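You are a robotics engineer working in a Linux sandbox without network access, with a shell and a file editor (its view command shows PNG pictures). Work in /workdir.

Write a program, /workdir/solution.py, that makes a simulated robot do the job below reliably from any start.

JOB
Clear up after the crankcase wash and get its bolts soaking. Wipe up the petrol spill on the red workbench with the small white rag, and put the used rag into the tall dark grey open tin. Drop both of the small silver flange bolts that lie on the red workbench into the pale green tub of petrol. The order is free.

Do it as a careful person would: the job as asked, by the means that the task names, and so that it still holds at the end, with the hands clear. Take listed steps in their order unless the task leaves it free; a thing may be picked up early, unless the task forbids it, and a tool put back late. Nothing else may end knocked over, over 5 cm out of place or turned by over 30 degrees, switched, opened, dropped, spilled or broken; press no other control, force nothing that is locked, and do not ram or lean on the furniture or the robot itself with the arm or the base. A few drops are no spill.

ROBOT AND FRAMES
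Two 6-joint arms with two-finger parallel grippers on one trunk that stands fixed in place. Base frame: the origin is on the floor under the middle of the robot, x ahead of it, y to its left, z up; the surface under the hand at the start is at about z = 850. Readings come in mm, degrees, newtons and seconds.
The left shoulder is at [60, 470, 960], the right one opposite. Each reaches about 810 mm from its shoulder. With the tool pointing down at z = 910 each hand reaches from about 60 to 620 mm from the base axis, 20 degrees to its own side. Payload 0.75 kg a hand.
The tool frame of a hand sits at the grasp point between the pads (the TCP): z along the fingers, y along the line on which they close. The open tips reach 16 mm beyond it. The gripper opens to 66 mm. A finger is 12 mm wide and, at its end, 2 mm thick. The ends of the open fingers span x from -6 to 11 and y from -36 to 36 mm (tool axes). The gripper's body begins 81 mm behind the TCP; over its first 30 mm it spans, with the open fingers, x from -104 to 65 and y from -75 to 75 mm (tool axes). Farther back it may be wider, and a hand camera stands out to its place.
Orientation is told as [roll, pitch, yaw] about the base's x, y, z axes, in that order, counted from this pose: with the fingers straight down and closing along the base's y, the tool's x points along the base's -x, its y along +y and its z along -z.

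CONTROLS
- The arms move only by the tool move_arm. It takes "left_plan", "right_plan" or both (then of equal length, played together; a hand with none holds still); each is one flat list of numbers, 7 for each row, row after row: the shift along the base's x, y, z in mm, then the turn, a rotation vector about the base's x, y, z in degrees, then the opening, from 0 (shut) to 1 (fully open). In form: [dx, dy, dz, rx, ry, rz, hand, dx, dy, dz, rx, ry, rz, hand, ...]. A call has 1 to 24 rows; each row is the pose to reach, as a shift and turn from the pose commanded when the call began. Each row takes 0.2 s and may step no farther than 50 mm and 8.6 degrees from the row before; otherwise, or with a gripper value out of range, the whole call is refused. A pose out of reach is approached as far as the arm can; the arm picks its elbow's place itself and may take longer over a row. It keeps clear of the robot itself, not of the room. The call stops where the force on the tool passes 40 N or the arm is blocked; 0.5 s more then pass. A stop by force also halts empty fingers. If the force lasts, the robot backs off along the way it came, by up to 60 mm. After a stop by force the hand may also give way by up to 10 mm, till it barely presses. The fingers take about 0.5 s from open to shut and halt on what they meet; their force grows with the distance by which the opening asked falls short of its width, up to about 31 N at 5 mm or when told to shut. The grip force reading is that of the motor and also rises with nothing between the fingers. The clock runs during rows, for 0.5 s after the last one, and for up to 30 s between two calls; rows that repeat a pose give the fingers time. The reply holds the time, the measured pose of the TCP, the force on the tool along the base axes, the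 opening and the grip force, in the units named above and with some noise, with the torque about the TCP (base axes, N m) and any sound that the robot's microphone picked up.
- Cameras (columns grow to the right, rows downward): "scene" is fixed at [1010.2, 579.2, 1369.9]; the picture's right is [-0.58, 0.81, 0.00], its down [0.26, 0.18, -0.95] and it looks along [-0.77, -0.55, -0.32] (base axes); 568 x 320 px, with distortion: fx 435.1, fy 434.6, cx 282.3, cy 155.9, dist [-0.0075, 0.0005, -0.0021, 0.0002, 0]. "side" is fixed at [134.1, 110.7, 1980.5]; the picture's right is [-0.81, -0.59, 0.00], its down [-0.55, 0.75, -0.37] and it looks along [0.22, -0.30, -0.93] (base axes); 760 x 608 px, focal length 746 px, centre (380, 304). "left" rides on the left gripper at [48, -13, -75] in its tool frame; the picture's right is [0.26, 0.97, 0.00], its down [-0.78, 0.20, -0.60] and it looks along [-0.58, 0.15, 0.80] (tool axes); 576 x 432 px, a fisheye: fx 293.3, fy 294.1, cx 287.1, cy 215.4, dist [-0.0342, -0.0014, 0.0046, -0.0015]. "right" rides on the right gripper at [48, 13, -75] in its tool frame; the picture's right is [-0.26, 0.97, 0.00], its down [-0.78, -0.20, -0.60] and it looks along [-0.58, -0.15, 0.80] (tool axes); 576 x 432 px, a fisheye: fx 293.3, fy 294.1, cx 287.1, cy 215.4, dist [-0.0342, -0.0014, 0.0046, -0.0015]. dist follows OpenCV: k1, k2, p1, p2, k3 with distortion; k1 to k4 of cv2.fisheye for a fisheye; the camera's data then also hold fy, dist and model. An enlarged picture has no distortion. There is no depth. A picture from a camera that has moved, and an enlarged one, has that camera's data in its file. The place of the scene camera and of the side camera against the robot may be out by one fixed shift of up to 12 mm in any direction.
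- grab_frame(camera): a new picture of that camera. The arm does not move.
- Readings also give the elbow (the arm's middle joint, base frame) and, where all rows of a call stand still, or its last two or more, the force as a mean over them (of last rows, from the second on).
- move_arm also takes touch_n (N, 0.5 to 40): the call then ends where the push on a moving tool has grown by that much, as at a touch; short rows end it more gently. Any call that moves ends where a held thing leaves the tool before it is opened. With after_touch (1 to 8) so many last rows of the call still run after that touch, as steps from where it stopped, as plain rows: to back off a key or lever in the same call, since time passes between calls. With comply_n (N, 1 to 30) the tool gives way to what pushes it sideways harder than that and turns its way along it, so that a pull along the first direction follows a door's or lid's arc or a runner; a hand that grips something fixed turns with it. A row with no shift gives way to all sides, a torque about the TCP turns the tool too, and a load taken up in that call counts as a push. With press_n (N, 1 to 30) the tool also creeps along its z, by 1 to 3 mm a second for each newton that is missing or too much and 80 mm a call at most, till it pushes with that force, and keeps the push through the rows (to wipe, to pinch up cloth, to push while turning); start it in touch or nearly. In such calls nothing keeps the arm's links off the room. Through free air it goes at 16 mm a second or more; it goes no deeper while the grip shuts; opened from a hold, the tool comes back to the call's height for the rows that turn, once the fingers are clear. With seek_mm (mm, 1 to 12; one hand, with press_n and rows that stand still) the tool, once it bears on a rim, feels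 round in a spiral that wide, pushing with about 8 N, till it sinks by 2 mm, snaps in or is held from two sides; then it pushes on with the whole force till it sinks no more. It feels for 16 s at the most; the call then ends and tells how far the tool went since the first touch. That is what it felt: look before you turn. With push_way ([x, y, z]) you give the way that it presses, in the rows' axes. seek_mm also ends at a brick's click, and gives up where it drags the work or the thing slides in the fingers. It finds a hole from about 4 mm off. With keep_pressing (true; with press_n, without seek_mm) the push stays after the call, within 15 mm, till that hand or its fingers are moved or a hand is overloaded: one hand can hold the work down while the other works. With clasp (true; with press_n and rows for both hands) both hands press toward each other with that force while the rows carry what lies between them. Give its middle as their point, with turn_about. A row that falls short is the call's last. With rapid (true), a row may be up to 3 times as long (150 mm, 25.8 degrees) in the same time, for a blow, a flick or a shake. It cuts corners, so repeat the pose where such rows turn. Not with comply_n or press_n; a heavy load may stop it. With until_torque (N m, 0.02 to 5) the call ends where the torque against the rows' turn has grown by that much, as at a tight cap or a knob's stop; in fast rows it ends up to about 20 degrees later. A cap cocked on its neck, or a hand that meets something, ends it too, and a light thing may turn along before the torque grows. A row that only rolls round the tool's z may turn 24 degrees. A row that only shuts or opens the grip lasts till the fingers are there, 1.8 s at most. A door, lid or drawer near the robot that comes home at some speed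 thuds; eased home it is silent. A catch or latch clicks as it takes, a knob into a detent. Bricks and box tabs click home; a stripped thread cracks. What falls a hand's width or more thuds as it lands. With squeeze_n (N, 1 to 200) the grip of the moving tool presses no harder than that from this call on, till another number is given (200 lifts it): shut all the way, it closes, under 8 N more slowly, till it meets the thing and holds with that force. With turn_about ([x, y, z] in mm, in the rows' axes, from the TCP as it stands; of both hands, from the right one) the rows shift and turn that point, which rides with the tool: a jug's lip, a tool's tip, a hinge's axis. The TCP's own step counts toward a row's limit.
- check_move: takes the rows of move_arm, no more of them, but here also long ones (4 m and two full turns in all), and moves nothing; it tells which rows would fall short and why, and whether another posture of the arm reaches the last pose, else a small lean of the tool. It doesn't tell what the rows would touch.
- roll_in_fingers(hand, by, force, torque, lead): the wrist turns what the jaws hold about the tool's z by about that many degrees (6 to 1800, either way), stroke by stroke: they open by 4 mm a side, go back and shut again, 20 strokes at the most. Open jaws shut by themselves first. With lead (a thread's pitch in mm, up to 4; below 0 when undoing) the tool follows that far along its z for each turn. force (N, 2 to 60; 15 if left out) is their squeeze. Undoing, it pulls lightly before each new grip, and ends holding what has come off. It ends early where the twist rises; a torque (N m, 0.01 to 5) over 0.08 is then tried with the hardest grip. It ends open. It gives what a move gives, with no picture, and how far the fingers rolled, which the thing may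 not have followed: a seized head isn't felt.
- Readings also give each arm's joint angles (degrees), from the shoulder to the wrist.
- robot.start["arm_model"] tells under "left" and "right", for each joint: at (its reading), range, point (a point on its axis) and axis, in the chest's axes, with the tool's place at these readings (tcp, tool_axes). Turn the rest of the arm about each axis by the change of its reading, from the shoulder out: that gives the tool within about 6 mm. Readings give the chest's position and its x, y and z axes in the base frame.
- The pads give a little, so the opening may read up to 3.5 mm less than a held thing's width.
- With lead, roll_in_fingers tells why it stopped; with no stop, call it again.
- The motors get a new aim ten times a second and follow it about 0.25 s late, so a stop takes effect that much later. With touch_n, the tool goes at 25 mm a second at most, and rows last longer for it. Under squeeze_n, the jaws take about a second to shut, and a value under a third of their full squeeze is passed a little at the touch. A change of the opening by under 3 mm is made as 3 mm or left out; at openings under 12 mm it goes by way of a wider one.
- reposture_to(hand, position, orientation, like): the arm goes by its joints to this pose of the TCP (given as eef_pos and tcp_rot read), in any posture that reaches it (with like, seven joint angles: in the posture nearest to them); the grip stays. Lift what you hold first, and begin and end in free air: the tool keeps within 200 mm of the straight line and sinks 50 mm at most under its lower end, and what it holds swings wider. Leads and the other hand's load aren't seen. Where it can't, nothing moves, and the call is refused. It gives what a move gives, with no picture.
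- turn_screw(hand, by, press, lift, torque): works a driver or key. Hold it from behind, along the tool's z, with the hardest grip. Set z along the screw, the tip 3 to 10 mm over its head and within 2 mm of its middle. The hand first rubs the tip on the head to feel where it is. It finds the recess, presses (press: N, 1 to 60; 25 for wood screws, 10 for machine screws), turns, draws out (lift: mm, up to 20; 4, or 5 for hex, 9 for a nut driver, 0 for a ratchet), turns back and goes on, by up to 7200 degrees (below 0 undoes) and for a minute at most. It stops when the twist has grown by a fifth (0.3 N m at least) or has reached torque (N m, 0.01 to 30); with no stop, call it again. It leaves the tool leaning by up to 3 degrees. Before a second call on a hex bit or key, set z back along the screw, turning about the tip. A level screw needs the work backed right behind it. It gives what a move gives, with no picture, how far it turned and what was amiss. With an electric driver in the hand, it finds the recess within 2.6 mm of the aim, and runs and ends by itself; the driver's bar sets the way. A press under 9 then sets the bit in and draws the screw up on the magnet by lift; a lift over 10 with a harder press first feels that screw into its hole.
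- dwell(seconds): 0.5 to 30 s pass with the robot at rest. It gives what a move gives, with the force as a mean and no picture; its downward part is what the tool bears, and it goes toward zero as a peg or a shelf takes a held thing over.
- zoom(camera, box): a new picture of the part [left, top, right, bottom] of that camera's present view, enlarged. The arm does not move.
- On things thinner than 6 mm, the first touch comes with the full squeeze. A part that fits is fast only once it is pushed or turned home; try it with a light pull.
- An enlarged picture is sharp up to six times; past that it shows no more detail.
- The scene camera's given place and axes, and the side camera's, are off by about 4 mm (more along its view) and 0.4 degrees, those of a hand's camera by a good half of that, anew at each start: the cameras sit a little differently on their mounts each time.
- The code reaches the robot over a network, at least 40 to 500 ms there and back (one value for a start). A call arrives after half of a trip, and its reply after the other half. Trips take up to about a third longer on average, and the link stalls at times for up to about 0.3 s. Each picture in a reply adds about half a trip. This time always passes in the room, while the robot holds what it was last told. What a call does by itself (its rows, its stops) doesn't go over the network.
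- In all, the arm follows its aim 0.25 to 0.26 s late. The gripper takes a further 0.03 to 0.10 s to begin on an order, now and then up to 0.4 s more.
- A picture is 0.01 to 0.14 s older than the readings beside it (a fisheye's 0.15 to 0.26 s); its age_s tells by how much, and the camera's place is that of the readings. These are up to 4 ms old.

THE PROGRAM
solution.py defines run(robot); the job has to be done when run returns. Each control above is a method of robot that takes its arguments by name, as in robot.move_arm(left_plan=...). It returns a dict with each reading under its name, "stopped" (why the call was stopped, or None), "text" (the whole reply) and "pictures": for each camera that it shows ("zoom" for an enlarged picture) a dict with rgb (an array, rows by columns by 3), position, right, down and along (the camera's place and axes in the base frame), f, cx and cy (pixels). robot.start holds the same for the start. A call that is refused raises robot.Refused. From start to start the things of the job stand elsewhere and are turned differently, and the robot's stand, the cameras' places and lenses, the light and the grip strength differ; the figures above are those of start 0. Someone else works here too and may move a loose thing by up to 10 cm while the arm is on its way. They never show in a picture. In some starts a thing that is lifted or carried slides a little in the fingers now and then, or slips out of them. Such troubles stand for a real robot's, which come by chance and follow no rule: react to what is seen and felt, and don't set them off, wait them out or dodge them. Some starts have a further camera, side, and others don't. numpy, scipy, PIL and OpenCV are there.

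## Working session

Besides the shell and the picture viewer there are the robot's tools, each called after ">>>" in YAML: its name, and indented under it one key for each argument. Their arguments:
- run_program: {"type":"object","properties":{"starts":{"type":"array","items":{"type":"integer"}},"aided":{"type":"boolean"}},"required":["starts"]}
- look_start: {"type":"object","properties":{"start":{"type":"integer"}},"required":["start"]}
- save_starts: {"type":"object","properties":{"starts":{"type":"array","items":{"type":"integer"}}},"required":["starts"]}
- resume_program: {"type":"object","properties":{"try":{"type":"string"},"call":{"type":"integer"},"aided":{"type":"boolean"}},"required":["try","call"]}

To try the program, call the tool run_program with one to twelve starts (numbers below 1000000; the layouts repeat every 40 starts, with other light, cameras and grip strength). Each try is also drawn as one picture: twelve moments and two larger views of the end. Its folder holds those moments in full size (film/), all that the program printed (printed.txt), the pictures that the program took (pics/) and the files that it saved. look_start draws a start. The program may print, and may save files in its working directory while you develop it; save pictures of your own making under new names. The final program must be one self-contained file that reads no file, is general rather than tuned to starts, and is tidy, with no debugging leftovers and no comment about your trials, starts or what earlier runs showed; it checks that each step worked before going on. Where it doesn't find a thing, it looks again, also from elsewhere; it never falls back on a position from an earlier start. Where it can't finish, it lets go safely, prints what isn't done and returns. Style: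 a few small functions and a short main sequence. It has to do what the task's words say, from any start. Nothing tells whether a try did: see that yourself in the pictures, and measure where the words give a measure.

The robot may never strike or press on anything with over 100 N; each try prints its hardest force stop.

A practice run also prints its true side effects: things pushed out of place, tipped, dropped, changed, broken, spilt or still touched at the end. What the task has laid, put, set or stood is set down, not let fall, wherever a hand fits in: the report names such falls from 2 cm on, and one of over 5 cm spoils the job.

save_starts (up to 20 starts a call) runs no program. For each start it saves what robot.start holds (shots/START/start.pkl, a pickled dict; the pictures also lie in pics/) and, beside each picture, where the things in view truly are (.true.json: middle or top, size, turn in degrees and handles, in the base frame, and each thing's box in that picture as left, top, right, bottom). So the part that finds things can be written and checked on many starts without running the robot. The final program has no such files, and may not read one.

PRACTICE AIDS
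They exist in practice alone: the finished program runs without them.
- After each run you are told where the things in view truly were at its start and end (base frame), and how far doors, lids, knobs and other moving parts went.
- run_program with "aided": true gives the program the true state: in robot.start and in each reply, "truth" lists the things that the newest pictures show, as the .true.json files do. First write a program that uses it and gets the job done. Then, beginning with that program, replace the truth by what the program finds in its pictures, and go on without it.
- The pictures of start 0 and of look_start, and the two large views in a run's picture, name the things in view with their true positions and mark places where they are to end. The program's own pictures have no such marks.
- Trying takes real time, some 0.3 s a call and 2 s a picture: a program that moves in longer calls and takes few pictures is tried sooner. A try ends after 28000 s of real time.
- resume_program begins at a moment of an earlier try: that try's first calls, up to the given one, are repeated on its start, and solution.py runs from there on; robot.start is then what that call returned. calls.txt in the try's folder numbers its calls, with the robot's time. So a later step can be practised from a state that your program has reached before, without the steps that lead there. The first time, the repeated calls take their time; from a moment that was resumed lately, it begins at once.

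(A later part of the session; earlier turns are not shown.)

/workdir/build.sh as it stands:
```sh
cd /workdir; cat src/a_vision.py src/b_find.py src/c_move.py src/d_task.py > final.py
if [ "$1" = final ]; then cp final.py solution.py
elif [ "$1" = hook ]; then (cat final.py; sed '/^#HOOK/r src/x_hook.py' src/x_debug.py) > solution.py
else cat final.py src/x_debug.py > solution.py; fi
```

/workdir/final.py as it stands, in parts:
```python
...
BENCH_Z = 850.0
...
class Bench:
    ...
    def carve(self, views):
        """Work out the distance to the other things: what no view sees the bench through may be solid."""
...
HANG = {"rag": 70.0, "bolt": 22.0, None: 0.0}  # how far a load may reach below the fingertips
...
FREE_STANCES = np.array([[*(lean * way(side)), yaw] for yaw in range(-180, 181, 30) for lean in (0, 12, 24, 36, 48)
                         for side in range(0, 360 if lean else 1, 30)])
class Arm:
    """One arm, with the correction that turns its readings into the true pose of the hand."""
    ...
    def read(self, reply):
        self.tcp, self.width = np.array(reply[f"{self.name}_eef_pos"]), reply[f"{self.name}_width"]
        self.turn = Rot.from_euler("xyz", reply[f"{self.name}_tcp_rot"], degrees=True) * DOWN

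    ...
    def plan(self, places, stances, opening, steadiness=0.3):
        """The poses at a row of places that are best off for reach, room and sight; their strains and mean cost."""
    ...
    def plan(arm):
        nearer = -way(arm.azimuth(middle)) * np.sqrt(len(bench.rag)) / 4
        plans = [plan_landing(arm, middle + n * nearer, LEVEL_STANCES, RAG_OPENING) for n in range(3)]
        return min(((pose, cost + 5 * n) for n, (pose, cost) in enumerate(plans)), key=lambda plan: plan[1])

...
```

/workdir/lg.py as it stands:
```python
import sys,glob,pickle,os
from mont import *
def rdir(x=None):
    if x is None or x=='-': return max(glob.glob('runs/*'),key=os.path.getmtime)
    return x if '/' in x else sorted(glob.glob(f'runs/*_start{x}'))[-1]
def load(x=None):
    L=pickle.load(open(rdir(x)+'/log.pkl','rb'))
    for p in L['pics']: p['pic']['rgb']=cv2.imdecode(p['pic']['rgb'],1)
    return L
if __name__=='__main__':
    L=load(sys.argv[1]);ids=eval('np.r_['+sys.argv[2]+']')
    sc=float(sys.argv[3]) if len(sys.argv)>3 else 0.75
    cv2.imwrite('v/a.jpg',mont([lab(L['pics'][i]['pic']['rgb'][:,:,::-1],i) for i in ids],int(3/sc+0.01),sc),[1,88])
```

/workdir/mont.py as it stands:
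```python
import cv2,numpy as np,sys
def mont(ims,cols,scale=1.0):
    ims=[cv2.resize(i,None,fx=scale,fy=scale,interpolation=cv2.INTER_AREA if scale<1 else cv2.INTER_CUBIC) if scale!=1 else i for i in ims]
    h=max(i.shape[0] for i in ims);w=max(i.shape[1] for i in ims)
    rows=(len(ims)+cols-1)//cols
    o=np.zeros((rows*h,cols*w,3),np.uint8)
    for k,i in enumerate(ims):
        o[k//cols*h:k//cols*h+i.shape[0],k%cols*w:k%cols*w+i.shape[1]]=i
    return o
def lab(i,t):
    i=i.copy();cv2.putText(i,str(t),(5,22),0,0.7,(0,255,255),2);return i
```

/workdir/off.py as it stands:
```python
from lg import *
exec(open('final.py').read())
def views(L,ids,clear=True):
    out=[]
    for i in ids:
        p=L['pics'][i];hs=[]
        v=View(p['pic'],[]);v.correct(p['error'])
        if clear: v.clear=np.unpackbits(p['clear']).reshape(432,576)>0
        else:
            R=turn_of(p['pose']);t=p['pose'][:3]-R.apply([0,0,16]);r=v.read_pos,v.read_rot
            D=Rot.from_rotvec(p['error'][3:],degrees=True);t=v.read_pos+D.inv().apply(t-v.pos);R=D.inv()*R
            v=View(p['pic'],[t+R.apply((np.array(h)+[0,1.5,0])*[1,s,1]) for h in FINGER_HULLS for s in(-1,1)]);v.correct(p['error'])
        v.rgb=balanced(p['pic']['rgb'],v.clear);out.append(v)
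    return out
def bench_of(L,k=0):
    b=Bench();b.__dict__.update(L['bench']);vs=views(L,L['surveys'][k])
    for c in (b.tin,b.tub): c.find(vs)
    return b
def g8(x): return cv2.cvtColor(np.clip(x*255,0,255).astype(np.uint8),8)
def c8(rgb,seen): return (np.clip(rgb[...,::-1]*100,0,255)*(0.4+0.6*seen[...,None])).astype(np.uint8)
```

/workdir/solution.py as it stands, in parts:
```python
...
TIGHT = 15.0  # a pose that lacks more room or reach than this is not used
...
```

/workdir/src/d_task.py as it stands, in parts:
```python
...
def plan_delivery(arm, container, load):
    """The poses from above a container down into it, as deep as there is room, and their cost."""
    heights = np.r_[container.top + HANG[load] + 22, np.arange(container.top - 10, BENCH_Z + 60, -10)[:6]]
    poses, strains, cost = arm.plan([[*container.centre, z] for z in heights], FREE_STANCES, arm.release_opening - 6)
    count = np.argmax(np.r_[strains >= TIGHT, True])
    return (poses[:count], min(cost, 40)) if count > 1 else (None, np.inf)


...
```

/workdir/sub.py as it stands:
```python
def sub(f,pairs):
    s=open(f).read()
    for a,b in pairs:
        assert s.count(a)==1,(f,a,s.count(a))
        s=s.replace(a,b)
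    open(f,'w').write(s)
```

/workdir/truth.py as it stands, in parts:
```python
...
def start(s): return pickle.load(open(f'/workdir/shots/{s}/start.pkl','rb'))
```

```bash
cd /workdir && echo ---777006; grep -n -B16 "missed" runs/016_start777006/log.txt | cut -c1-150 | head -20; grep "bolts" runs/016_start777006/log.txt; echo ---999977; grep -B10 -A3 -m1 "stopped" runs/016_start999977/log.txt | cut -c1-150
```

```text
---777006
76-63 t108/243 l 2 at [403, 386, 919, -1, 0, 0] err [2, -1, 4, -1, 0, 0] F [2, 0, 7] w 4.2 23.7  
77-64 t109/245 l 1 at [403, 385, 918, -1, 0, 0] err [0, -1, -2, 0, 0, 0] F [3, -2, 6] w 26.2 0.1  
78-65 t111/246 l 2 at [399, 388, 966, 2, -1, 0] err [-2, 1, -13, 2, -1, 0] F [0, 0, -7] w 26.2 0.0  
79-== END deliver 
80-66 t115/251 l 2 at [306, 115, 976, -5, 1, -88] err [0, 1, 10, 1, 2, 0] F [-9, 14, -6] w 65.9 0.1  
81-67 t116/252 l 1 at [306, 112, 934, -6, 0, -89] err [0, -2, 4, 0, 0, -1] F [1, -3, 6] w 65.9 0.1  
82-   look 15 True [-1.4, -3.5, -4.5, -4.2, 1.9, 2.1] true [303.7, 105.0, 935.6, -2.9, 0.1, -88.8]
83-   bolts [([306.1, 113.0], 90, 0.55)]
84-69 t118/256 l 2 at [306, 114, 921, -5, -2, -89] err [0, 1, -15, 1, -1, 0] F [10, -15, 0] w 65.9 0.0  
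85-70 t119/257 l 1 at [306, 113, 896, -7, 1, -88] err [0, 0, 11, -1, 1, 0] F [4, -6, 5] w 65.9 0.0  
86-   look 16 True [-2.3, -3.7, -4.6, -4.2, 1.7, 2.6] true [306.1, 113.5, 896.0, -6.9, 0.8, -87.6]
87-   bolts [([306.0, 113.0], 89, 0.56)]
88-72 t121/261 l 1 at [307, 112, 860, -6, 0, -88] err [1, -1, 4, -1, 0, 0] F [2, -2, 5] w 28.0 0.0  
89-73 t123/262 l 1 at [306, 112, 855, -6, 0, -88] err [0, 0, -5, 0, 0, 0] F [1, -2, 5] w 28.0 0.0 P 
90-74 t125/264 l 1 at [307, 112, 854, -7, 0, -88] err [0, 0, -1, 0, 0, 0] F [2, -2, 7] w 0.0 18.8 P 
91-75 t126/266 l 1 at [304, 115, 913, -5, -2, -89] err [-3, 3, -17, 1, -2, 0] F [-1, 1, -9] w 0.0 19.2  
92:== END pinch the fingers missed the bolt
93:== END take_bolt the fingers missed the bolt
   bolts [([305.7, 113.5], 92, 0.57), ([255.6, 267.3], -160, 0.51)]
   bolts [([256.8, 268.2], -162, 0.52)]
   bolts [([256.6, 268.1], -161, 0.51)]
   bolts [([306.1, 113.0], 90, 0.55)]
   bolts [([306.0, 113.0], 89, 0.56)]
   bolts [([303.8, 113.0], 93, 0.55)]
   bolts [([304.2, 113.4], 92, 0.55)]
   bolts [([304.1, 112.9], 92, 0.56)]
   bolts []
---999977
68 t136/286 l 2 at [337, 357, 976, 25, 21, 30] err [-1, -2, 11, -2, -1, 0] F [-15, 1, -5] w 29.1 0.1  
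69 t138/287 l 1 at [340, 358, 933, 27, 23, 30] err [2, -1, 3, -1, 0, 0] F [2, -1, 7] w 29.1 0.0  
   look 15 True [3.5, -1.1, 6.7, -1.1, 1.7, -0.9] true [344.2, 352.1, 940.1, 26.7, 24.3, 29.2]
   bolts [([337.5, 359.0], -178, 0.55)]
71 t140/291 l 2 at [338, 358, 935, 28, 23, 30] err [1, -1, -5, 0, 0, 0] F [8, -2, 2] w 29.1 0.0  
72 t141/292 l 1 at [338, 360, 891, 27, 23, 31] err [0, 1, 6, 0, 0, 0] F [3, 1, 6] w 29.1 0.0  
   look 16 True [2.5, -1.7, 6.2, -0.9, 1.3, -0.6] true [337.7, 359.4, 890.3, 26.3, 22.8, 30.8]
   bolts [([337.0, 359.5], -178, 0.52)]
74 t143/295 l 1 at [336, 361, 855, 27, 23, 30] err [-1, 2, -1, 0, 0, 0] F [3, 0, 8] w 29.1 0.1  
75 t146/298 l 1 at [336, 361, 855, 27, 23, 31] err [0, 0, 0, 0, 0, 0] F [4, 2, 8] w 28.9 0.1 P 
76 t147/299 l 1 at [335, 361, 857, 28, 23, 31] err [-1, -1, 2, 0, 0, 0] F [-1, -1, 2] w 4.9 32.8 P the left arm was stopped: stopped in row 1 (left ha
== END pinch the left arm was stopped: stopped in row 1 (left hand): the force on the tool passed its limit at 40 N (the readings are from after the s
== END take_bolt the left arm was stopped: stopped in row 1 (left hand): the force on the tool passed its limit at 40 N (the readings are from after t
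77 t149/301 l 1 at [335, 362, 857, 28, 23, 30] err [0, 1, 0, 0, 0, 0] F [1, 0, 0] w 25.8 0.1  
```

```bash
cd /workdir && cat > t23.py <<'EOF'
import glob,re
import numpy as np
rows=[]
for d in sorted(glob.glob('runs/01[1-6]_*')):
    L=open(d+'/log.txt').read().split('\n')
    for i,l in enumerate(L):
        if l.startswith('== END pinch') and i>6:
            seg=[x for x in L[i-7:i] if ' at [' in x]
            P=[k for k,x in enumerate(seg) if ' P ' in x or x.endswith(' P')]
            if len(P)<2: continue
            g=lambda x:eval(re.search(r'at (\[.*?\])',x).group(1))
            F=lambda x:eval(re.search(r'F (\[.*?\])',x).group(1))
            w=lambda x:float(re.search(r' w (\S+)',x).group(1))
            a,b,c=seg[P[0]-1],seg[P[0]],seg[P[1]]
            if w(a)>35: continue
            p=g(c);lean=np.hypot(p[3],p[4])
            rows.append((round(p[2]-6*np.sin(np.radians(lean)),1),d[5:],g(a)[2],g(b)[2],p[2],round(lean),F(a)[2],F(b)[2],F(c)[2],w(c),l[12:40]))
rows.sort()
print(len(rows))
for r in rows[:6]+rows[-16:]: print(*r)
print(np.percentile([r[0] for r in rows],[5,25,50,75,95]), np.percentile([r[7] for r in rows],[5,25,50,75,95,100]))
EOF
python3 t23.py; ls runs/016_start31418/film; python3 lg.py 31418 '14,17,-1,-2,-3,-4,-5,-6' 0.75
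```

```text
110
846.1 012_start17 856 850 850 41 5 7 8 8.4  
846.3 012_start17 854 850 849 26 5 10 7 4.1  
846.3 016_start71649 855 849 848 16 5 10 7 9.9  
846.5 011_start2 856 851 850 36 5 5 7 4.3  
846.5 012_start2 856 851 850 36 2 9 7 4.3  
846.9 016_start123451 857 852 850 31 6 9 7 4.7  
853.0 014_start179 855 853 853 0 6 7 6 3.9  
853.0 015_start179 857 853 853 0 6 8 8 3.9  
853.2 013_start121 854 854 854 8 6 5 6 4.6  
853.3 013_start84 856 855 855 17 7 7 7 4.1  
853.3 016_start777006 860 855 854 7 5 5 7 0.0  the fingers missed the bolt
853.5 012_start55 857 857 857 36 8 8 6 4.1  
853.5 016_start999977 855 855 857 36 8 8 2 4.9  the left arm was stopped: s
853.8 012_start44 856 856 855 11 15 10 6 3.9  
853.9 013_start89 857 857 857 31 9 8 5 4.2  
854.0 011_start4 856 854 854 0 7 8 7 4.0  
854.2 011_start1 857 856 855 8 6 1 7 4.6  
855.3 013_start82 858 858 857 16 7 7 7 4.6  
855.7 011_start4 858 858 857 12 7 7 8 4.0  
855.9 012_start50 858 858 858 21 10 7 8 3.9  
856.2 011_start9 859 859 857 8 5 5 5 4.1  
856.8 011_start9 859 859 858 12 12 12 8 3.9  
[847.08 850.   851.   852.2  854.11] [ 5.  7.  8. 10. 12. 15.]
00_0s.png
01_18s.png
02_35s.png
03_54s.png
04_100s.png
05_120s.png
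06_143s.png
07_176s.png
08_207s.png
09_247s.png
10_291s.png
11_340s.png
```

View /workdir/v/a.jpg

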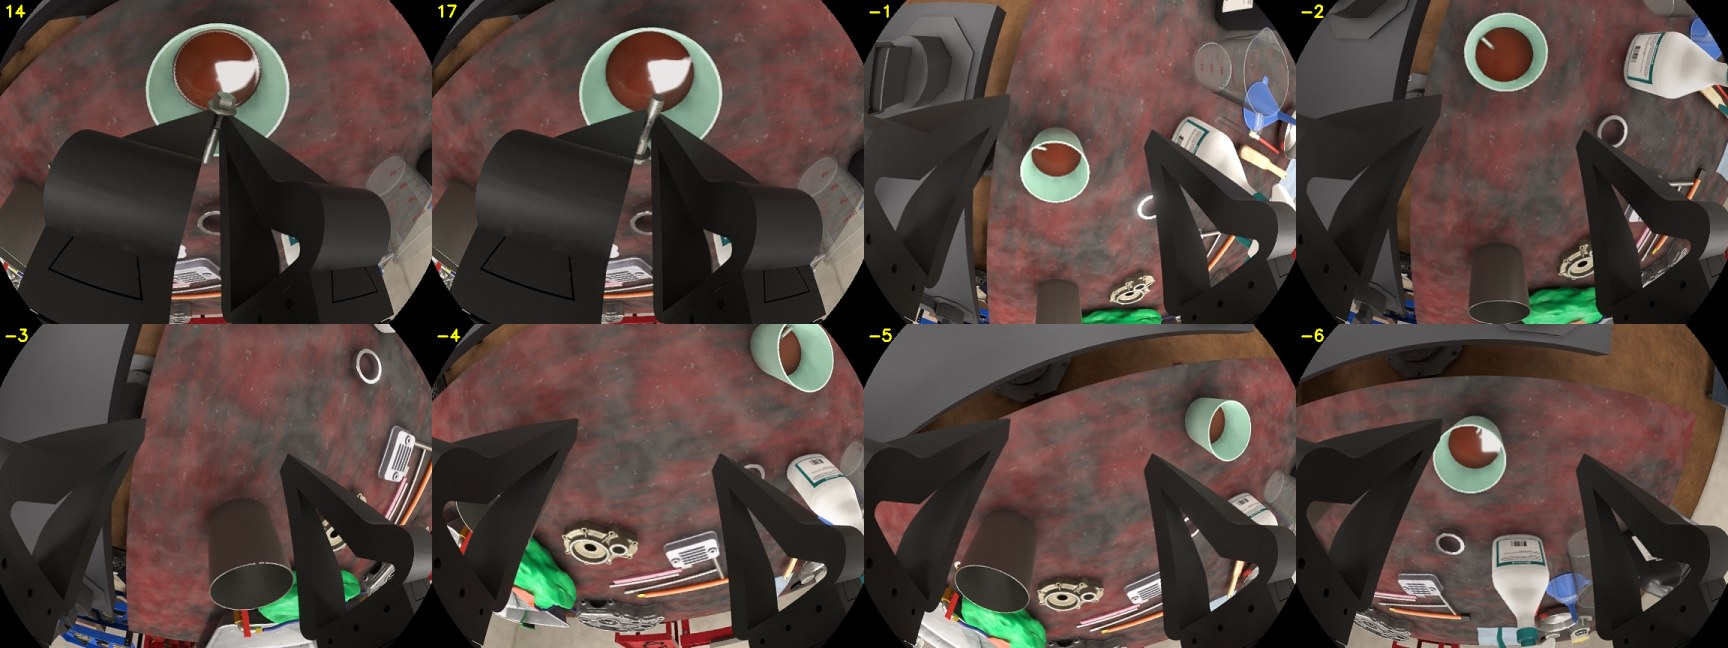

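```bash
cd /workdir && cat > t24.py <<'EOF'
import glob,re
import numpy as np
out={'tub':[],'tin':[]}
for d in sorted(glob.glob('runs/01[16]_*')):
    L=open(d+'/log.txt').read().split('\n')
    for i,l in enumerate(L):
        if l.strip()=='== END deliver':
            f=[x for x in L[:i] if 'find t' in x][-1];name=f.split()[1];c=np.array(re.findall(r'-?\d+\.\d*',f),float)
            p=eval(re.search(r'at (\[.*?\])',L[i-2]).group(1));e=eval(re.search(r'err (\[.*?\])',L[i-3]).group(1))
            out[name].append((p[2],p[2]-e[2],round(np.hypot(p[3],p[4])),round(float(np.hypot(*(p[:2]-c)))),d[14:]))
for k,v in out.items(): print(k,' '.join('%d/%d,L%d,o%d(%s)'%x for x in sorted(v)))
EOF
python3 t24.py; ls runs/016_start400000/film
```

```text
00_0s.png
01_17s.png
02_34s.png
03_45s.png
04_93s.png
05_112s.png
06_133s.png
07_160s.png
08_192s.png
09_217s.png
10_257s.png
11_292s.pngTraceback (most recent call last):
  File "/workdir/t24.py", line 9, in <module>
    p=eval(re.search(r'at (\[.*?\])',L[i-2]).group(1));e=eval(re.search(r'err (\[.*?\])',L[i-3]).group(1))
                                                              ^^^^^^^^^^^^^^^^^^^^^^^^^^^^^^^^^^^^^^^^
AttributeError: 'NoneType' object has no attribute 'group'
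```

```bash
cd /workdir && cat > t24.py <<'EOF'
import glob,re
import numpy as np
out={'tub':[],'tin':[]}
for d in sorted(glob.glob('runs/01[16]_*')):
    L=open(d+'/log.txt').read().split('\n')
    for i,l in enumerate(L):
        if l.strip()=='== END deliver':
            f=[x for x in L[:i] if 'find t' in x][-1];name=f.split()[1];c=np.array(re.findall(r'-?\d+\.\d*',f),float)
            M=[x for x in L[:i] if ' at [' in x]
            p=eval(re.search(r'at (\[.*?\])',M[-2]).group(1));q=eval(re.search(r'at (\[.*?\])',M[-3]).group(1));e=eval(re.search(r'err (\[.*?\])',M[-3]).group(1))
            out[name].append((p[2],q[2]-e[2],round(np.hypot(p[3],p[4])),round(float(np.hypot(*(p[:2]-c)))),d[14:]))
for k,v in out.items(): print(k,' '.join('%d/%d,L%d,o%d(%s)'%x for x in sorted(v)))
EOF
python3 t24.py
```

```text
tub 896/915,L2,o2(90007) 907/915,L23,o5(400000) 908/915,L24,o2(400000) 909/915,L12,o3(654336) 913/915,L0,o1(5) 913/915,L0,o2(8) 914/915,L0,o3(333334) 915/915,L0,o0(5) 915/915,L0,o1(123451) 915/915,L0,o1(250012) 915/915,L0,o2(880005) 915/915,L12,o2(1) 915/915,L12,o2(654336) 917/915,L0,o1(333334) 917/915,L0,o2(880005) 917/915,L0,o3(250012) 918/915,L0,o0(123451) 918/915,L0,o2(777006) 918/915,L0,o3(8) 918/915,L1,o1(31418) 918/915,L1,o3(777006) 918/915,L1,o5(513203) 919/915,L0,o2(4) 919/915,L0,o5(999977) 919/915,L1,o2(513203) 919/925,L24,o2(90007) 920/915,L0,o2(15) 920/915,L1,o1(31418) 920/915,L1,o4(15) 920/915,L1,o4(999977) 921/915,L1,o2(18) 921/915,L13,o3(1) 921/915,L25,o3(13) 922/915,L1,o1(18) 923/915,L1,o4(2) 924/915,L1,o3(4) 926/915,L1,o2(71649) 928/915,L1,o3(9) 929/915,L1,o3(10) 930/915,L1,o0(19) 930/915,L1,o1(10) 930/915,L1,o3(2) 930/915,L2,o2(9) 930/925,L24,o3(19) 931/915,L2,o1(13) 932/915,L1,o1(71649)
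tin 950/950,L12,o1(880005) 954/950,L13,o2(5) 956/950,L1,o2(71649) 956/950,L1,o3(15) 956/950,L1,o3(19) 957/950,L1,o6(2) 959/950,L1,o7(90007) 961/950,L1,o4(400000) 961/950,L1,o7(654336) 961/950,L1,o7(9) 961/950,L2,o4(13) 961/950,L2,o5(123451) 962/950,L2,o7(1) 964/950,L2,o4(10) 964/970,L24,o3(999977) 968/970,L24,o2(333334) 969/950,L14,o7(250012) 975/960,L26,o3(777006) 978/960,L14,o4(4) 981/980,L36,o2(513203) 982/980,L36,o1(18) 986/980,L37,o3(8) 992/970,L25,o7(17) 1000/980,L38,o4(31418)
```

```bash
cd /workdir && cat > t25.py <<'EOF'
from off import *
import pickle
class R: start=pickle.load(open(sorted(glob.glob('shots/*/start.pkl'))[0],'rb'))
for s,name in (('400000','right'),('654336','right'),('90007','right'),('999977','left'),('31418','left'),('880005','left')):
    L=load(s);b=bench_of(L);b.carve(views(L,L['surveys'][0]));a=Arm(R,b,name)
    for c,load_ in ((b.tub,'bolt'),(b.tin,'rag')):
        heights = np.r_[c.top + HANG[load_] + 22, np.arange(c.top - 10, BENCH_Z + 60, -10)[:6]]
        poses, strains, cost = a.plan([[*c.centre, z] for z in heights], FREE_STANCES, 20)
        print(s,c.name,np.round(poses[-1,3:]),dict(zip(heights.astype(int).tolist(),np.round(strains,1).tolist())))
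EOF
python3 t25.py
```

```text
400000 tub [-12. -21.  60.] {979: 3.2, 925: 7.2, 915: 14.9}
400000 tin [ 0.  0. 30.] {1092: 0.0, 990: 0.0, 980: 0.0, 970: 0.0, 960: 4.3, 950: 10.7, 940: 15.2}
654336 tub [ -0. -36. -90.] {979: 1.5, 925: 10.6, 915: 19.3}
654336 tin [0. 0. 0.] {1092: 0.0, 990: 0.0, 980: 0.0, 970: 0.0, 960: 4.3, 950: 10.7, 940: 15.2}
90007 tub [-12. -21.  60.] {979: 3.7, 925: 7.7, 915: 15.4}
90007 tin [ 0.  0. 30.] {1092: 1.9, 990: 0.0, 980: 0.0, 970: 0.0, 960: 4.3, 950: 10.7, 940: 15.2}
999977 tub [  0.   0. -30.] {979: 0.0, 925: 1.5, 915: 4.7}
999977 tin [-12.  21. -60.] {1092: 3.5, 990: 3.3, 980: 6.4, 970: 10.8, 960: 16.6, 950: 23.2, 940: 27.5}
31418 tub [  0.   0. -30.] {979: 0.0, 925: 1.5, 915: 4.7}
31418 tin [-18.  31. -60.] {1092: 1.6, 990: 6.2, 980: 12.5, 970: 17.4, 960: 26.1, 950: 33.4, 940: 36.4}
880005 tub [0. 0. 0.] {979: 0.0, 925: 1.5, 915: 4.7}
880005 tin [ -6.  10. -60.] {1092: 0.0, 990: 0.0, 980: 3.1, 970: 4.9, 960: 8.8, 950: 14.9, 940: 21.0}
```

```bash
cd /workdir && python3 - <<'EOF'
from sub import sub
sub('src/d_task.py',[
('''    count = np.argmax(np.r_[strains >= TIGHT, True])
''','''    limits = np.where(heights < container.top - 10, 0.75 * TIGHT, TIGHT)  # the soft arm may sink deeper than told
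    count = np.argmax(np.r_[strains >= limits, True])
''')])
EOF
bash build.sh final; awk 'length>120{print FILENAME": "FNR": "length}' solution.py; wc -l solution.py; grep -n -E "open\(|pickle|truth|say\(|import " solution.py; python3 - <<'EOF'
import ast,re
s=open('/workdir/solution.py').read();t=ast.parse(s)
names=set()
for n in ast.walk(t):
    if isinstance(n,(ast.FunctionDef,ast.ClassDef)): names.add(n.name)
for n in t.body:
    if isinstance(n,ast.Assign):
        for x in ast.walk(n.targets[0]):
            if isinstance(x,ast.Name): names.add(x.id)
print('unused:',[n for n in names if len(re.findall(r'\b'+n+r'\b',s))<2])
EOF
md5sum solution.py
```

```text
965 solution.py
7:import contextlib
8:import itertools
10:import cv2
11:import numpy as np
12:from scipy import ndimage
13:from scipy.optimize import least_squares
14:from scipy.spatial.transform import Rotation as Rot
unused: ['run']
0c1f837abc695c5528d55858ba3d6d82  solution.py
```

>>> run_program:
  starts: [20,21,22,23,24,25,26,27,28,29]

```text
start 20: the program ran to its end; ended at 365 s after 175 calls; force stops 0; side effects: none; picture: runs/017_start20/film.png
truly, at the start (base frame, mm): white rag middle [640.0, 181.0, 850.0], its own corners [[701.0, 137.0, 851.0], [677.0, 218.0, 850.0], [598.0, 215.0, 850.0], [579.0, 159.0, 850.0]], 100% lying open; waste petrol tin middle [364.0, -118.0, 925.0], turned 49.0 degrees; short flange bolt middle [330.0, 364.0, 857.0], turned -124.0 degrees; pale green tub middle [451.0, 286.0, 893.0], turned -8.0 degrees; medium flange bolt middle [392.0, 42.0, 856.0], turned -95.0 degrees; degreaser spray trigger middle [570.0, 423.0, 1075.0], turned to -0.0 degrees (shut 0.0, open 20.0); air valve middle [512.0, -201.0, 976.0], turned to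 0.0 degrees (shut 0.0, open 90.0); degreaser spray middle [570.0, 460.0, 985.0], turned 90.0 degrees; chrome collar middle [560.0, 320.0, 860.0], turned 90.0 degrees
truly, at the end (base frame, mm): white rag middle [365.0, -122.0, 858.0], its own corners [[372.0, -175.0, 860.0], [387.0, -108.0, 855.0], [345.0, -78.0, 854.0], [337.0, -122.0, 854.0]], 57% lying open; waste petrol tin middle [364.0, -118.0, 925.0], turned 49.0 degrees; short flange bolt middle [450.0, 310.0, 857.0], turned -177.0 degrees; pale green tub middle [451.0, 286.0, 893.0], turned -8.0 degrees; medium flange bolt middle [463.0, 285.0, 860.0], turned -33.0 degrees; degreaser spray trigger middle [570.0, 423.0, 1075.0], turned to -0.0 degrees (shut 0.0, open 20.0); degreaser spray middle [570.0, 460.0, 985.0], turned 90.0 degrees; air valve middle [512.0, -201.0, 976.0], turned to 0.0 degrees (shut 0.0, open 90.0); measuring jug middle [580.0, 610.0, 922.0], turned -70.0 degrees; chrome collar middle [560.0, 320.0, 860.0], turned 90.0 degrees
truly, parts that move: degreaser spray trigger turns from 0 (shut) to 20 (open) degrees: -0 at the start, -0 to -0 on the way, -0 at the end; air valve turns from 0 (shut) to 90 (open) degrees: 0 at the start, 0 to 0 on the way, 0 at the end
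All done.

start 21: the program ran to its end; ended at 396 s after 187 calls; force stops 0; side effects: none; picture: runs/017_start21/film.png
truly, at the start (base frame, mm): white rag middle [590.0, -119.0, 850.0], its own corners [[651.0, -162.0, 851.0], [627.0, -82.0, 850.0], [548.0, -85.0, 850.0], [530.0, -140.0, 850.0]], 100% lying open; waste petrol tin middle [463.0, -298.0, 925.0], turned 83.0 degrees; short flange bolt middle [227.0, -15.0, 856.0], turned -107.0 degrees; pale green tub middle [376.0, 70.0, 893.0], turned -5.0 degrees; medium flange bolt middle [228.0, -117.0, 856.0], turned 157.0 degrees; lid middle [520.0, 470.0, 1065.0], turned 90.0 degrees; motor oil bottle middle [520.0, 470.0, 961.0], turned 90.0 degrees; measuring jug middle [530.0, 310.0, 922.0], turned -70.0 degrees; air valve middle [462.0, -501.0, 976.0], turned to 0.0 degrees (shut 0.0, open 90.0); degreaser spray middle [520.0, 160.0, 985.0], turned 90.0 degrees
truly, at the end (base frame, mm): white rag middle [443.0, -305.0, 862.0], its own corners [[470.0, -326.0, 854.0], [454.0, -289.0, 854.0], [428.0, -319.0, 854.0], [412.0, -306.0, 864.0]], 36% lying open; waste petrol tin middle [463.0, -298.0, 925.0], turned 83.0 degrees; short flange bolt middle [381.0, 55.0, 857.0], turned -33.0 degrees; pale green tub middle [377.0, 69.0, 893.0], turned -5.0 degrees; medium flange bolt middle [393.0, 60.0, 858.0], turned -38.0 degrees; lid middle [520.0, 470.0, 1065.0], turned 90.0 degrees; air valve middle [462.0, -501.0, 976.0], turned to 0.0 degrees (shut 0.0, open 90.0); motor oil bottle middle [520.0, 470.0, 961.0], turned 90.0 degrees; measuring jug middle [530.0, 310.0, 922.0], turned -70.0 degrees; degreaser spray trigger middle [520.0, 124.0, 1075.0], turned to -0.0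 degrees (shut 0.0, open 20.0); degreaser spray middle [520.0, 160.0, 985.0], turned 90.0 degrees
truly, parts that move: air valve turns from 0 (shut) to 90 (open) degrees: 0 at the start, 0 to 0 on the way, 0 at the end; degreaser spray trigger turns from 0 (shut) to 20 (open) degrees: -0 at the start, -0 to -0 on the way, -0 at the end
All done.

start 22: the program ran to its end; ended at 375 s after 177 calls; force stops 0; side effects: none; picture: runs/017_start22/film.png
truly, at the start (base frame, mm): white rag middle [690.0, -169.0, 850.0], its own corners [[751.0, -212.0, 851.0], [727.0, -132.0, 850.0], [648.0, -135.0, 850.0], [630.0, -190.0, 850.0]], 100% lying open; waste petrol tin middle [535.0, -341.0, 925.0], turned -83.0 degrees; short flange bolt middle [339.0, -186.0, 857.0], turned -137.0 degrees; pale green tub middle [391.0, 33.0, 893.0], turned -54.0 degrees; medium flange bolt middle [438.0, -113.0, 856.0], turned -163.0 degrees; lid middle [620.0, 420.0, 1065.0], turned 90.0 degrees; motor oil bottle middle [620.0, 420.0, 961.0], turned 90.0 degrees; air valve middle [562.0, -551.0, 976.0], turned to 0.0 degrees (shut 0.0, open 90.0)
truly, at the end (base frame, mm): white rag middle [520.0, -358.0, 861.0], its own corners [[544.0, -349.0, 854.0], [505.0, -349.0, 854.0], [491.0, -369.0, 854.0], [527.0, -394.0, 854.0]], 34% lying open; waste petrol tin middle [535.0, -341.0, 925.0], turned -83.0 degrees; short flange bolt middle [396.0, 25.0, 857.0], turned 139.0 degrees; pale green tub middle [391.0, 33.0, 893.0], turned -54.0 degrees; medium flange bolt middle [380.0, 44.0, 860.0], turned -172.0 degrees; air valve middle [562.0, -551.0, 976.0], turned to 0.0 degrees (shut 0.0, open 90.0); lid middle [620.0, 420.0, 1065.0], turned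 90.0 degrees; motor oil bottle middle [620.0, 420.0, 961.0], turned 90.0 degrees
truly, parts that move: air valve turns from 0 (shut) to 90 (open) degrees: 0 at the start, 0 to 0 on the way, 0 at the end; degreaser spray trigger turns from 0 (shut) to 20 (open) degrees: -0 at the start, -0 to -0 on the way, -0 at the end
All done.

start 23: the program ran to its end; ended at 416 s after 196 calls; force stops 0; side effects: none; picture: runs/017_start23/film.png
truly, at the start (base frame, mm): white rag middle [640.0, -69.0, 850.0], its own corners [[701.0, -113.0, 851.0], [677.0, -32.0, 850.0], [598.0, -35.0, 850.0], [579.0, -91.0, 850.0]], 100% lying open; waste petrol tin middle [435.0, -369.0, 925.0], turned 76.0 degrees; short flange bolt middle [306.0, -22.0, 857.0], turned 170.0 degrees; pale green tub middle [374.0, 162.0, 893.0], turned 138.0 degrees; medium flange bolt middle [288.0, 50.0, 856.0], turned -128.0 degrees; lid middle [570.0, 520.0, 1065.0], turned 90.0 degrees; motor oil bottle middle [570.0, 520.0, 961.0], turned 90.0 degrees; measuring jug middle [580.0, 360.0, 922.0], turned -70.0 degrees; degreaser spray trigger middle [570.0, 173.0, 1075.0], turned to -0.0 degrees (shut 0.0, open 20.0); degreaser spray middle [570.0, 210.0, 985.0], turned 90.0 degrees
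truly, at the end (base frame, mm): white rag middle [419.0, -383.0, 860.0], its own corners [[433.0, -401.0, 854.0], [442.0, -358.0, 854.0], [382.0, -377.0, 854.0], [388.0, -401.0, 867.0]], 43% lying open; waste petrol tin middle [435.0, -369.0, 925.0], turned 76.0 degrees; short flange bolt middle [387.0, 157.0, 860.0], turned 168.0 degrees; pale green tub middle [374.0, 162.0, 893.0], turned 138.0 degrees; medium flange bolt middle [352.0, 140.0, 874.0], turned -170.0 degrees; air valve middle [512.0, -451.0, 976.0], turned to 0.0 degrees (shut 0.0, open 90.0); lid middle [570.0, 520.0, 1065.0], turned 90.0 degrees; motor oil bottle middle [570.0, 520.0, 961.0], turned 90.0 degrees; measuring jug middle [580.0, 360.0, 922.0], turned -70.0 degrees; degreaser spray trigger middle [570.0, 173.0, 1075.0], turned to -0.0 degrees (shut 0.0, open 20.0); degreaser spray middle [570.0, 210.0, 985.0], turned 90.0 degrees
truly, parts that move: degreaser spray trigger turns from 0 (shut) to 20 (open) degrees: -0 at the start, -0 to -0 on the way, -0 at the end; air valve turns from 0 (shut) to 90 (open) degrees: 0 at the start, 0 to 0 on the way, 0 at the end
All done.

start 24: the program ran to its end; ended at 339 s after 185 calls; force stops 0; side effects: none; picture: runs/017_start24/film.png
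truly, at the start (base frame, mm): white rag middle [640.0, -169.0, 850.0], its own corners [[701.0, -212.0, 851.0], [677.0, -132.0, 850.0], [598.0, -135.0, 850.0], [580.0, -190.0, 850.0]], 100% lying open; waste petrol tin middle [415.0, -453.0, 925.0], turned -86.0 degrees; short flange bolt middle [348.0, 30.0, 857.0], turned 165.0 degrees; pale green tub middle [433.0, -73.0, 893.0], turned 15.0 degrees; medium flange bolt middle [252.0, -57.0, 856.0], turned 125.0 degrees; lid middle [570.0, 420.0, 1065.0], turned 90.0 degrees; motor oil bottle middle [570.0, 420.0, 961.0], turned 90.0 degrees; degreaser spray trigger middle [570.0, 74.0, 1075.0], turned to -0.0 degrees (shut 0.0, open 20.0); measuring jug middle [580.0, 260.0, 922.0], turned -70.0 degrees
truly, at the end (base frame, mm): white rag middle [398.0, -449.0, 860.0], its own corners [[421.0, -489.0, 854.0], [432.0, -427.0, 854.0], [374.0, -444.0, 854.0], [361.0, -437.0, 857.0]], 55% lying open; waste petrol tin middle [415.0, -453.0, 925.0], turned -86.0 degrees; short flange bolt middle [438.0, -100.0, 860.0], turned -7.0 degrees; pale green tub middle [433.0, -73.0, 893.0], turned 15.0 degrees; medium flange bolt middle [451.0, -78.0, 858.0], turned 22.0 degrees; lid middle [570.0, 420.0, 1065.0], turned 90.0 degrees; air valve middle [512.0, -551.0, 976.0], turned to 0.0 degrees (shut 0.0, open 90.0); motor oil bottle middle [570.0, 420.0, 961.0], turned 90.0 degrees; measuring jug middle [580.0, 260.0, 922.0], turned -70.0 degrees
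truly, parts that move: degreaser spray trigger turns from 0 (shut) to 20 (open) degrees: -0 at the start, -0 to -0 on the way, -0 at the end; air valve turns from 0 (shut) to 90 (open) degrees: 0 at the start, 0 to 0 on the way, 0 at the end
All done.

start 25: the program ran to its end; ended at 359 s after 185 calls; force stops 0; side effects: none; picture: runs/017_start25/film.png
truly, at the start (base frame, mm): white rag middle [640.0, -119.0, 850.0], its own corners [[701.0, -163.0, 851.0], [677.0, -82.0, 850.0], [598.0, -85.0, 850.0], [579.0, -141.0, 850.0]], 100% lying open; waste petrol tin middle [452.0, -301.0, 925.0], turned 24.0 degrees; short flange bolt middle [350.0, -163.0, 857.0], turned 38.0 degrees; pale green tub middle [433.0, 58.0, 893.0], turned -44.0 degrees; medium flange bolt middle [295.0, -183.0, 856.0], turned -39.0 degrees; lid middle [570.0, 470.0, 1065.0], turned 90.0 degrees; motor oil bottle middle [570.0, 470.0, 961.0], turned 90.0 degrees; measuring jug middle [580.0, 310.0, 922.0], turned -70.0 degrees; air valve middle [512.0, -501.0, 976.0], turned to 0.0 degrees (shut 0.0, open 90.0)
truly, at the end (base frame, mm): white rag middle [437.0, -306.0, 860.0], its own corners [[480.0, -318.0, 854.0], [433.0, -289.0, 855.0], [427.0, -290.0, 858.0], [398.0, -296.0, 854.0]], 44% lying open; waste petrol tin middle [452.0, -301.0, 925.0], turned 24.0 degrees; short flange bolt middle [443.0, 69.0, 872.0], turned -80.0 degrees; pale green tub middle [433.0, 58.0, 893.0], turned -44.0 degrees; medium flange bolt middle [409.0, 43.0, 860.0], turned 129.0 degrees; lid middle [570.0, 470.0, 1065.0], turned 90.0 degrees; air valve middle [512.0, -501.0, 976.0], turned to 0.0 degrees (shut 0.0, open 90.0); motor oil bottle middle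 [570.0, 470.0, 961.0], turned 90.0 degrees; measuring jug middle [580.0, 310.0, 922.0], turned -70.0 degrees; degreaser spray trigger middle [570.0, 123.0, 1075.0], turned to -0.0 degrees (shut 0.0, open 20.0)
truly, parts that move: air valve turns from 0 (shut) to 90 (open) degrees: 0 at the start, 0 to 0 on the way, 0 at the end; degreaser spray trigger turns from 0 (shut) to 20 (open) degrees: -0 at the start, -0 to -0 on the way, -0 at the end
All done.

start 26: the program ran to its end; ended at 381 s after 182 calls; force stops 0; side effects: none; picture: runs/017_start26/film.png
truly, at the start (base frame, mm): white rag middle [640.0, -119.0, 850.0], its own corners [[701.0, -162.0, 851.0], [677.0, -82.0, 850.0], [598.0, -85.0, 850.0], [580.0, -140.0, 850.0]], 100% lying open; waste petrol tin middle [404.0, -378.0, 925.0], turned 114.0 degrees; short flange bolt middle [277.0, -129.0, 857.0], turned -18.0 degrees; pale green tub middle [310.0, 57.0, 893.0], turned 88.0 degrees; medium flange bolt middle [306.0, -163.0, 856.0], turned 14.0 degrees; lid middle [570.0, 470.0, 1065.0], turned 90.0 degrees; motor oil bottle middle [570.0, 470.0, 961.0], turned 90.0 degrees; air valve middle [512.0, -501.0, 976.0], turned to 0.0 degrees (shut 0.0, open 90.0); measuring jug middle [580.0, 310.0, 922.0], turned -70.0 degrees
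truly, at the end (base frame, mm): white rag middle [394.0, -385.0, 863.0], its own corners [[409.0, -389.0, 854.0], [422.0, -361.0, 854.0], [373.0, -383.0, 854.0], [366.0, -416.0, 872.0]], 32% lying open; waste petrol tin middle [404.0, -378.0, 925.0], turned 114.0 degrees; short flange bolt middle [298.0, 75.0, 857.0], turned 85.0 degrees; pale green tub middle [310.0, 57.0, 893.0], turned 88.0 degrees; medium flange bolt middle [318.0, 59.0, 874.0], turned -73.0 degrees; air valve middle [512.0, -501.0, 976.0], turned to 0.0 degrees (shut 0.0, open 90.0); lid middle [570.0, 470.0, 1065.0], turned 90.0 degrees; motor oil bottle middle [570.0, 470.0, 961.0], turned 90.0 degrees; measuring jug middle [580.0, 310.0, 922.0], turned -70.0 degrees; degreaser spray trigger middle [570.0, 124.0, 1075.0], turned to -0.0 degrees (shut 0.0, open 20.0)
truly, parts that move: air valve turns from 0 (shut) to 90 (open) degrees: 0 at the start, 0 to 0 on the way, 0 at the end; degreaser spray trigger turns from 0 (shut) to 20 (open) degrees: -0 at the start, -0 to -0 on the way, -0 at the end
All done.

start 27: the program ran to its end; ended at 514 s after 258 calls; force stops 0; side effects: none; picture: runs/017_start27/film.png
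truly, at the start (base frame, mm): white rag middle [640.0, -69.0, 850.0], its own corners [[701.0, -113.0, 851.0], [677.0, -32.0, 850.0], [598.0, -35.0, 850.0], [579.0, -91.0, 850.0]], 100% lying open; waste petrol tin middle [445.0, -312.0, 925.0], turned -12.0 degrees; short flange bolt middle [329.0, -11.0, 857.0], turned 65.0 degrees; pale green tub middle [368.0, 188.0, 893.0], turned 134.0 degrees; medium flange bolt middle [315.0, -163.0, 856.0], turned 28.0 degrees; lid middle [570.0, 520.0, 1065.0], turned 90.0 degrees; motor oil bottle middle [570.0, 520.0, 961.0], turned 90.0 degrees; air valve middle [512.0, -451.0, 976.0], turned to 0.0 degrees (shut 0.0, open 90.0); measuring jug middle [580.0, 360.0, 922.0], turned -70.0 degrees; degreaser spray middle [570.0, 210.0, 985.0], turned 90.0 degrees
truly, at the end (base frame, mm): white rag middle [423.0, -321.0, 861.0], its own corners [[432.0, -353.0, 854.0], [437.0, -301.0, 854.0], [391.0, -307.0, 854.0], [391.0, -331.0, 877.0]], 38% lying open; waste petrol tin middle [445.0, -312.0, 925.0], turned -13.0 degrees; short flange bolt middle [362.0, 212.0, 858.0], turned -168.0 degrees; pale green tub middle [368.0, 188.0, 893.0], turned 134.0 degrees; medium flange bolt middle [368.0, 171.0, 860.0], turned 136.0 degrees; air valve middle [512.0, -451.0, 976.0], turned to 0.0 degrees (shut 0.0, open 90.0); lid middle [570.0, 520.0, 1065.0], turned 90.0 degrees; motor oil bottle middle [570.0, 520.0, 961.0], turned 90.0 degrees; measuring jug middle [580.0, 360.0, 922.0], turned -70.0 degrees; degreaser spray trigger middle [570.0, 173.0, 1075.0], turned to -0.0 degrees (shut 0.0, open 20.0); degreaser spray middle [570.0, 210.0, 985.0], turned 90.0 degrees
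truly, parts that move: air valve turns from 0 (shut) to 90 (open) degrees: 0 at the start, 0 to 0 on the way, 0 at the end; degreaser spray trigger turns from 0 (shut) to 20 (open) degrees: -0 at the start, -0 to -0 on the way, -0 at the end
Looking again: the tub is out of this arm's reach.
All done.

start 28: the program ran to its end; ended at 1528 s after 903 calls; force stops 0; side effects: none; picture: runs/017_start28/film.png
truly, at the start (base frame, mm): white rag middle [690.0, 231.0, 850.0], its own corners [[751.0, 187.0, 851.0], [727.0, 268.0, 850.0], [648.0, 265.0, 850.0], [629.0, 209.0, 850.0]], 100% lying open; waste petrol tin middle [498.0, -97.0, 925.0], turned -111.0 degrees; short flange bolt middle [365.0, 255.0, 857.0], turned -162.0 degrees; pale green tub middle [412.0, 429.0, 893.0], turned -111.0 degrees; medium flange bolt middle [411.0, 126.0, 856.0], turned -142.0 degrees; degreaser spray trigger middle [620.0, 473.0, 1075.0], turned to -0.0 degrees (shut 0.0, open 20.0)
truly, at the end (base frame, mm): white rag middle [358.0, 19.0, 858.0], its own corners [[373.0, -22.0, 850.0], [373.0, 16.0, 850.0], [340.0, 29.0, 853.0], [332.0, 28.0, 850.0]], 34% lying open; waste petrol tin middle [498.0, -97.0, 925.0], turned -111.0 degrees; short flange bolt middle [395.0, 453.0, 857.0], turned -146.0 degrees; pale green tub middle [412.0, 429.0, 893.0], turned -111.0 degrees; medium flange bolt middle [408.0, 449.0, 860.0], turned -146.0 degrees; degreaser spray trigger middle [620.0, 473.0, 1075.0], turned to -0.0 degrees (shut 0.0, open 20.0); degreaser spray middle [620.0, 510.0, 985.0], turned 90.0 degrees; chrome collar middle [610.0, 370.0, 860.0], turned 90.0 degrees; measuring jug middle [630.0, 660.0, 922.0], turned -70.0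 degrees
truly, parts that move: degreaser spray trigger turns from 0 (shut) to 20 (open) degrees: -0 at the start, -0 to -0 on the way, -0 at the end; air valve turns from 0 (shut) to 90 (open) degrees: 0 at the start, 0 to 0 on the way, 0 at the end
Looking again: the tub is no longer where it was.
Looking again: the rag was not seen.
Looking again: the tin is out of this arm's reach.
Looking again: the rag is no longer where it was.
Looking again: the rag is no longer where it was.
Looking again: the rag is no longer where it was.
Looking again: the tin or the tub was not seen.
Looking again: the rag is no longer where it was.
Looking again: the tin or the tub was not seen.
Looking again: the rag is no longer where it was.
Looking again: the rag is no longer where it was.
Looking again: the tin or the tub was not seen.
Looking again: the rag is no longer where it was.
Looking again: the rag is no longer where it was.
Looking again: the rag is no longer where it was.
Not done: the rag is not in the tin.

start 29: the program ran to its end; ended at 332 s after 196 calls; force stops 0; side effects: none; picture: runs/017_start29/film.png
truly, at the start (base frame, mm): white rag middle [690.0, -169.0, 850.0], its own corners [[751.0, -213.0, 851.0], [727.0, -132.0, 850.0], [648.0, -135.0, 850.0], [629.0, -191.0, 850.0]], 100% lying open; waste petrol tin middle [473.0, -405.0, 925.0], turned 37.0 degrees; short flange bolt middle [319.0, 17.0, 857.0], turned 7.0 degrees; pale green tub middle [427.0, 99.0, 893.0], turned -55.0 degrees; medium flange bolt middle [376.0, -105.0, 856.0], turned -113.0 degrees; lid middle [620.0, 420.0, 1065.0], turned 90.0 degrees; motor oil bottle middle [620.0, 420.0, 961.0], turned 90.0 degrees; degreaser spray trigger middle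 [620.0, 73.0, 1075.0], turned to -0.0 degrees (shut 0.0, open 20.0)
truly, at the end (base frame, mm): white rag middle [444.0, -404.0, 862.0], its own corners [[436.0, -432.0, 854.0], [449.0, -390.0, 854.0], [426.0, -416.0, 854.0], [425.0, -390.0, 865.0]], 27% lying open; waste petrol tin middle [473.0, -405.0, 925.0], turned 37.0 degrees; short flange bolt middle [419.0, 75.0, 858.0], turned -10.0 degrees; pale green tub middle [427.0, 99.0, 893.0], turned -55.0 degrees; medium flange bolt middle [450.0, 107.0, 858.0], turned -88.0 degrees; air valve middle [562.0, -551.0, 976.0], turned to 0.0 degrees (shut 0.0, open 90.0); lid middle [620.0, 420.0, 1065.0], turned 90.0 degrees; motor oil bottle middle [620.0, 420.0, 961.0], turned 90.0 degrees
truly, parts that move: degreaser spray trigger turns from 0 (shut) to 20 (open) degrees: -0 at the start, -0 to -0 on the way, -0 at the end; air valve turns from 0 (shut) to 90 (open) degrees: 0 at the start, 0 to 0 on the way, 0 at the end
All done.
```

View /workdir/runs/017_start28/film.png

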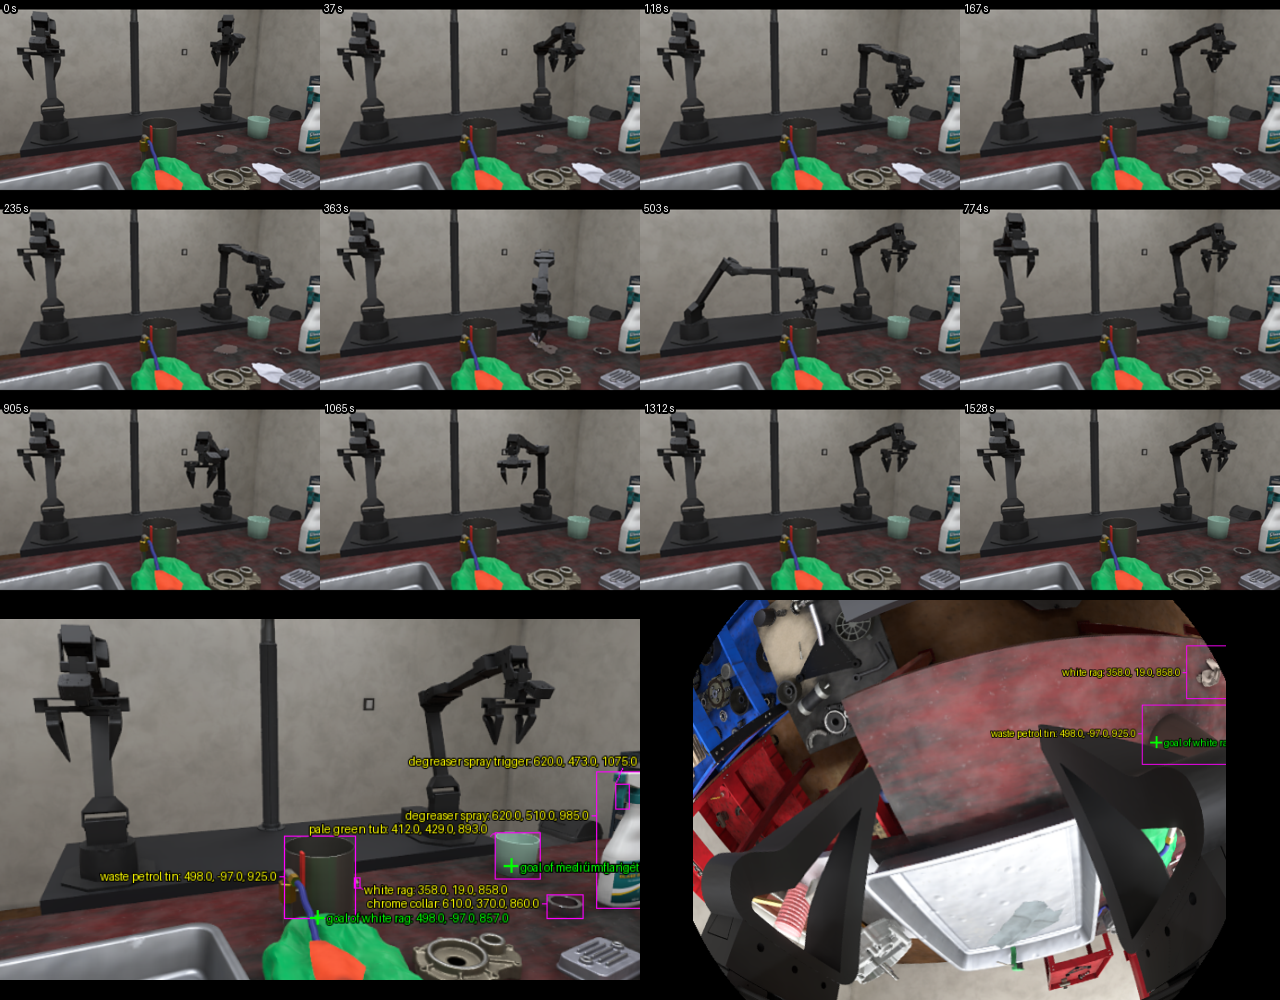

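```bash
cd /workdir; ls runs/017_start28 runs/017_start28/pics | head -30; ls runs/017_start28/pics | wc -l; head -c 900 runs/017_start28/pics/$(ls runs/017_start28/pics | grep json | sed -n 6p); head -20 runs/017_start28/calls.txt | cut -c1-200; bash build.sh
```

```text
runs/017_start28:
calls.txt
film
film.png
pics
printed.txt
solution.py

runs/017_start28/pics:
000_left.json
000_left.png
000_right.json
000_right.png
000_scene.json
000_scene.png
000_side.json
000_side.png
006_right.json
006_right.png
009_right.json
009_right.png
013_right.json
013_right.png
018_right.json
018_right.png
023_right.json
023_right.png
027_right.json
027_right.png
035_left.json
454
{"position": [245.1, -128.3, 1196.2], "right": [-0.0977, 0.9946, -0.0343], "down": [0.8816, 0.1024, 0.4608], "along": [0.4618, 0.0148, -0.8868], "f": 293.3, "cx": 287.1, "cy": 215.4, "fy": 294.1, "dist": [-0.0342, -0.0014, 0.0046, -0.0015], "model": "fisheye", "age_s": 0.174}1 2.1 s move_arm
2 3.2 s move_arm
3 5.0 s move_arm
4 6.3 s move_arm
5 6.5 s grab_frame
6 9.2 s move_arm
7 10.3 s move_arm
8 10.6 s grab_frame
9 12.5 s move_arm
10 13.6 s move_arm
11 13.8 s grab_frame
12 15.1 s move_arm
13 18.0 s move_arm
14 19.2 s move_arm
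15 19.4 s grab_frame
16 20.7 s move_arm
17 22.8 s move_arm
18 23.9 s move_arm
19 24.1 s grab_frame
20 25.4 s move_arm
```

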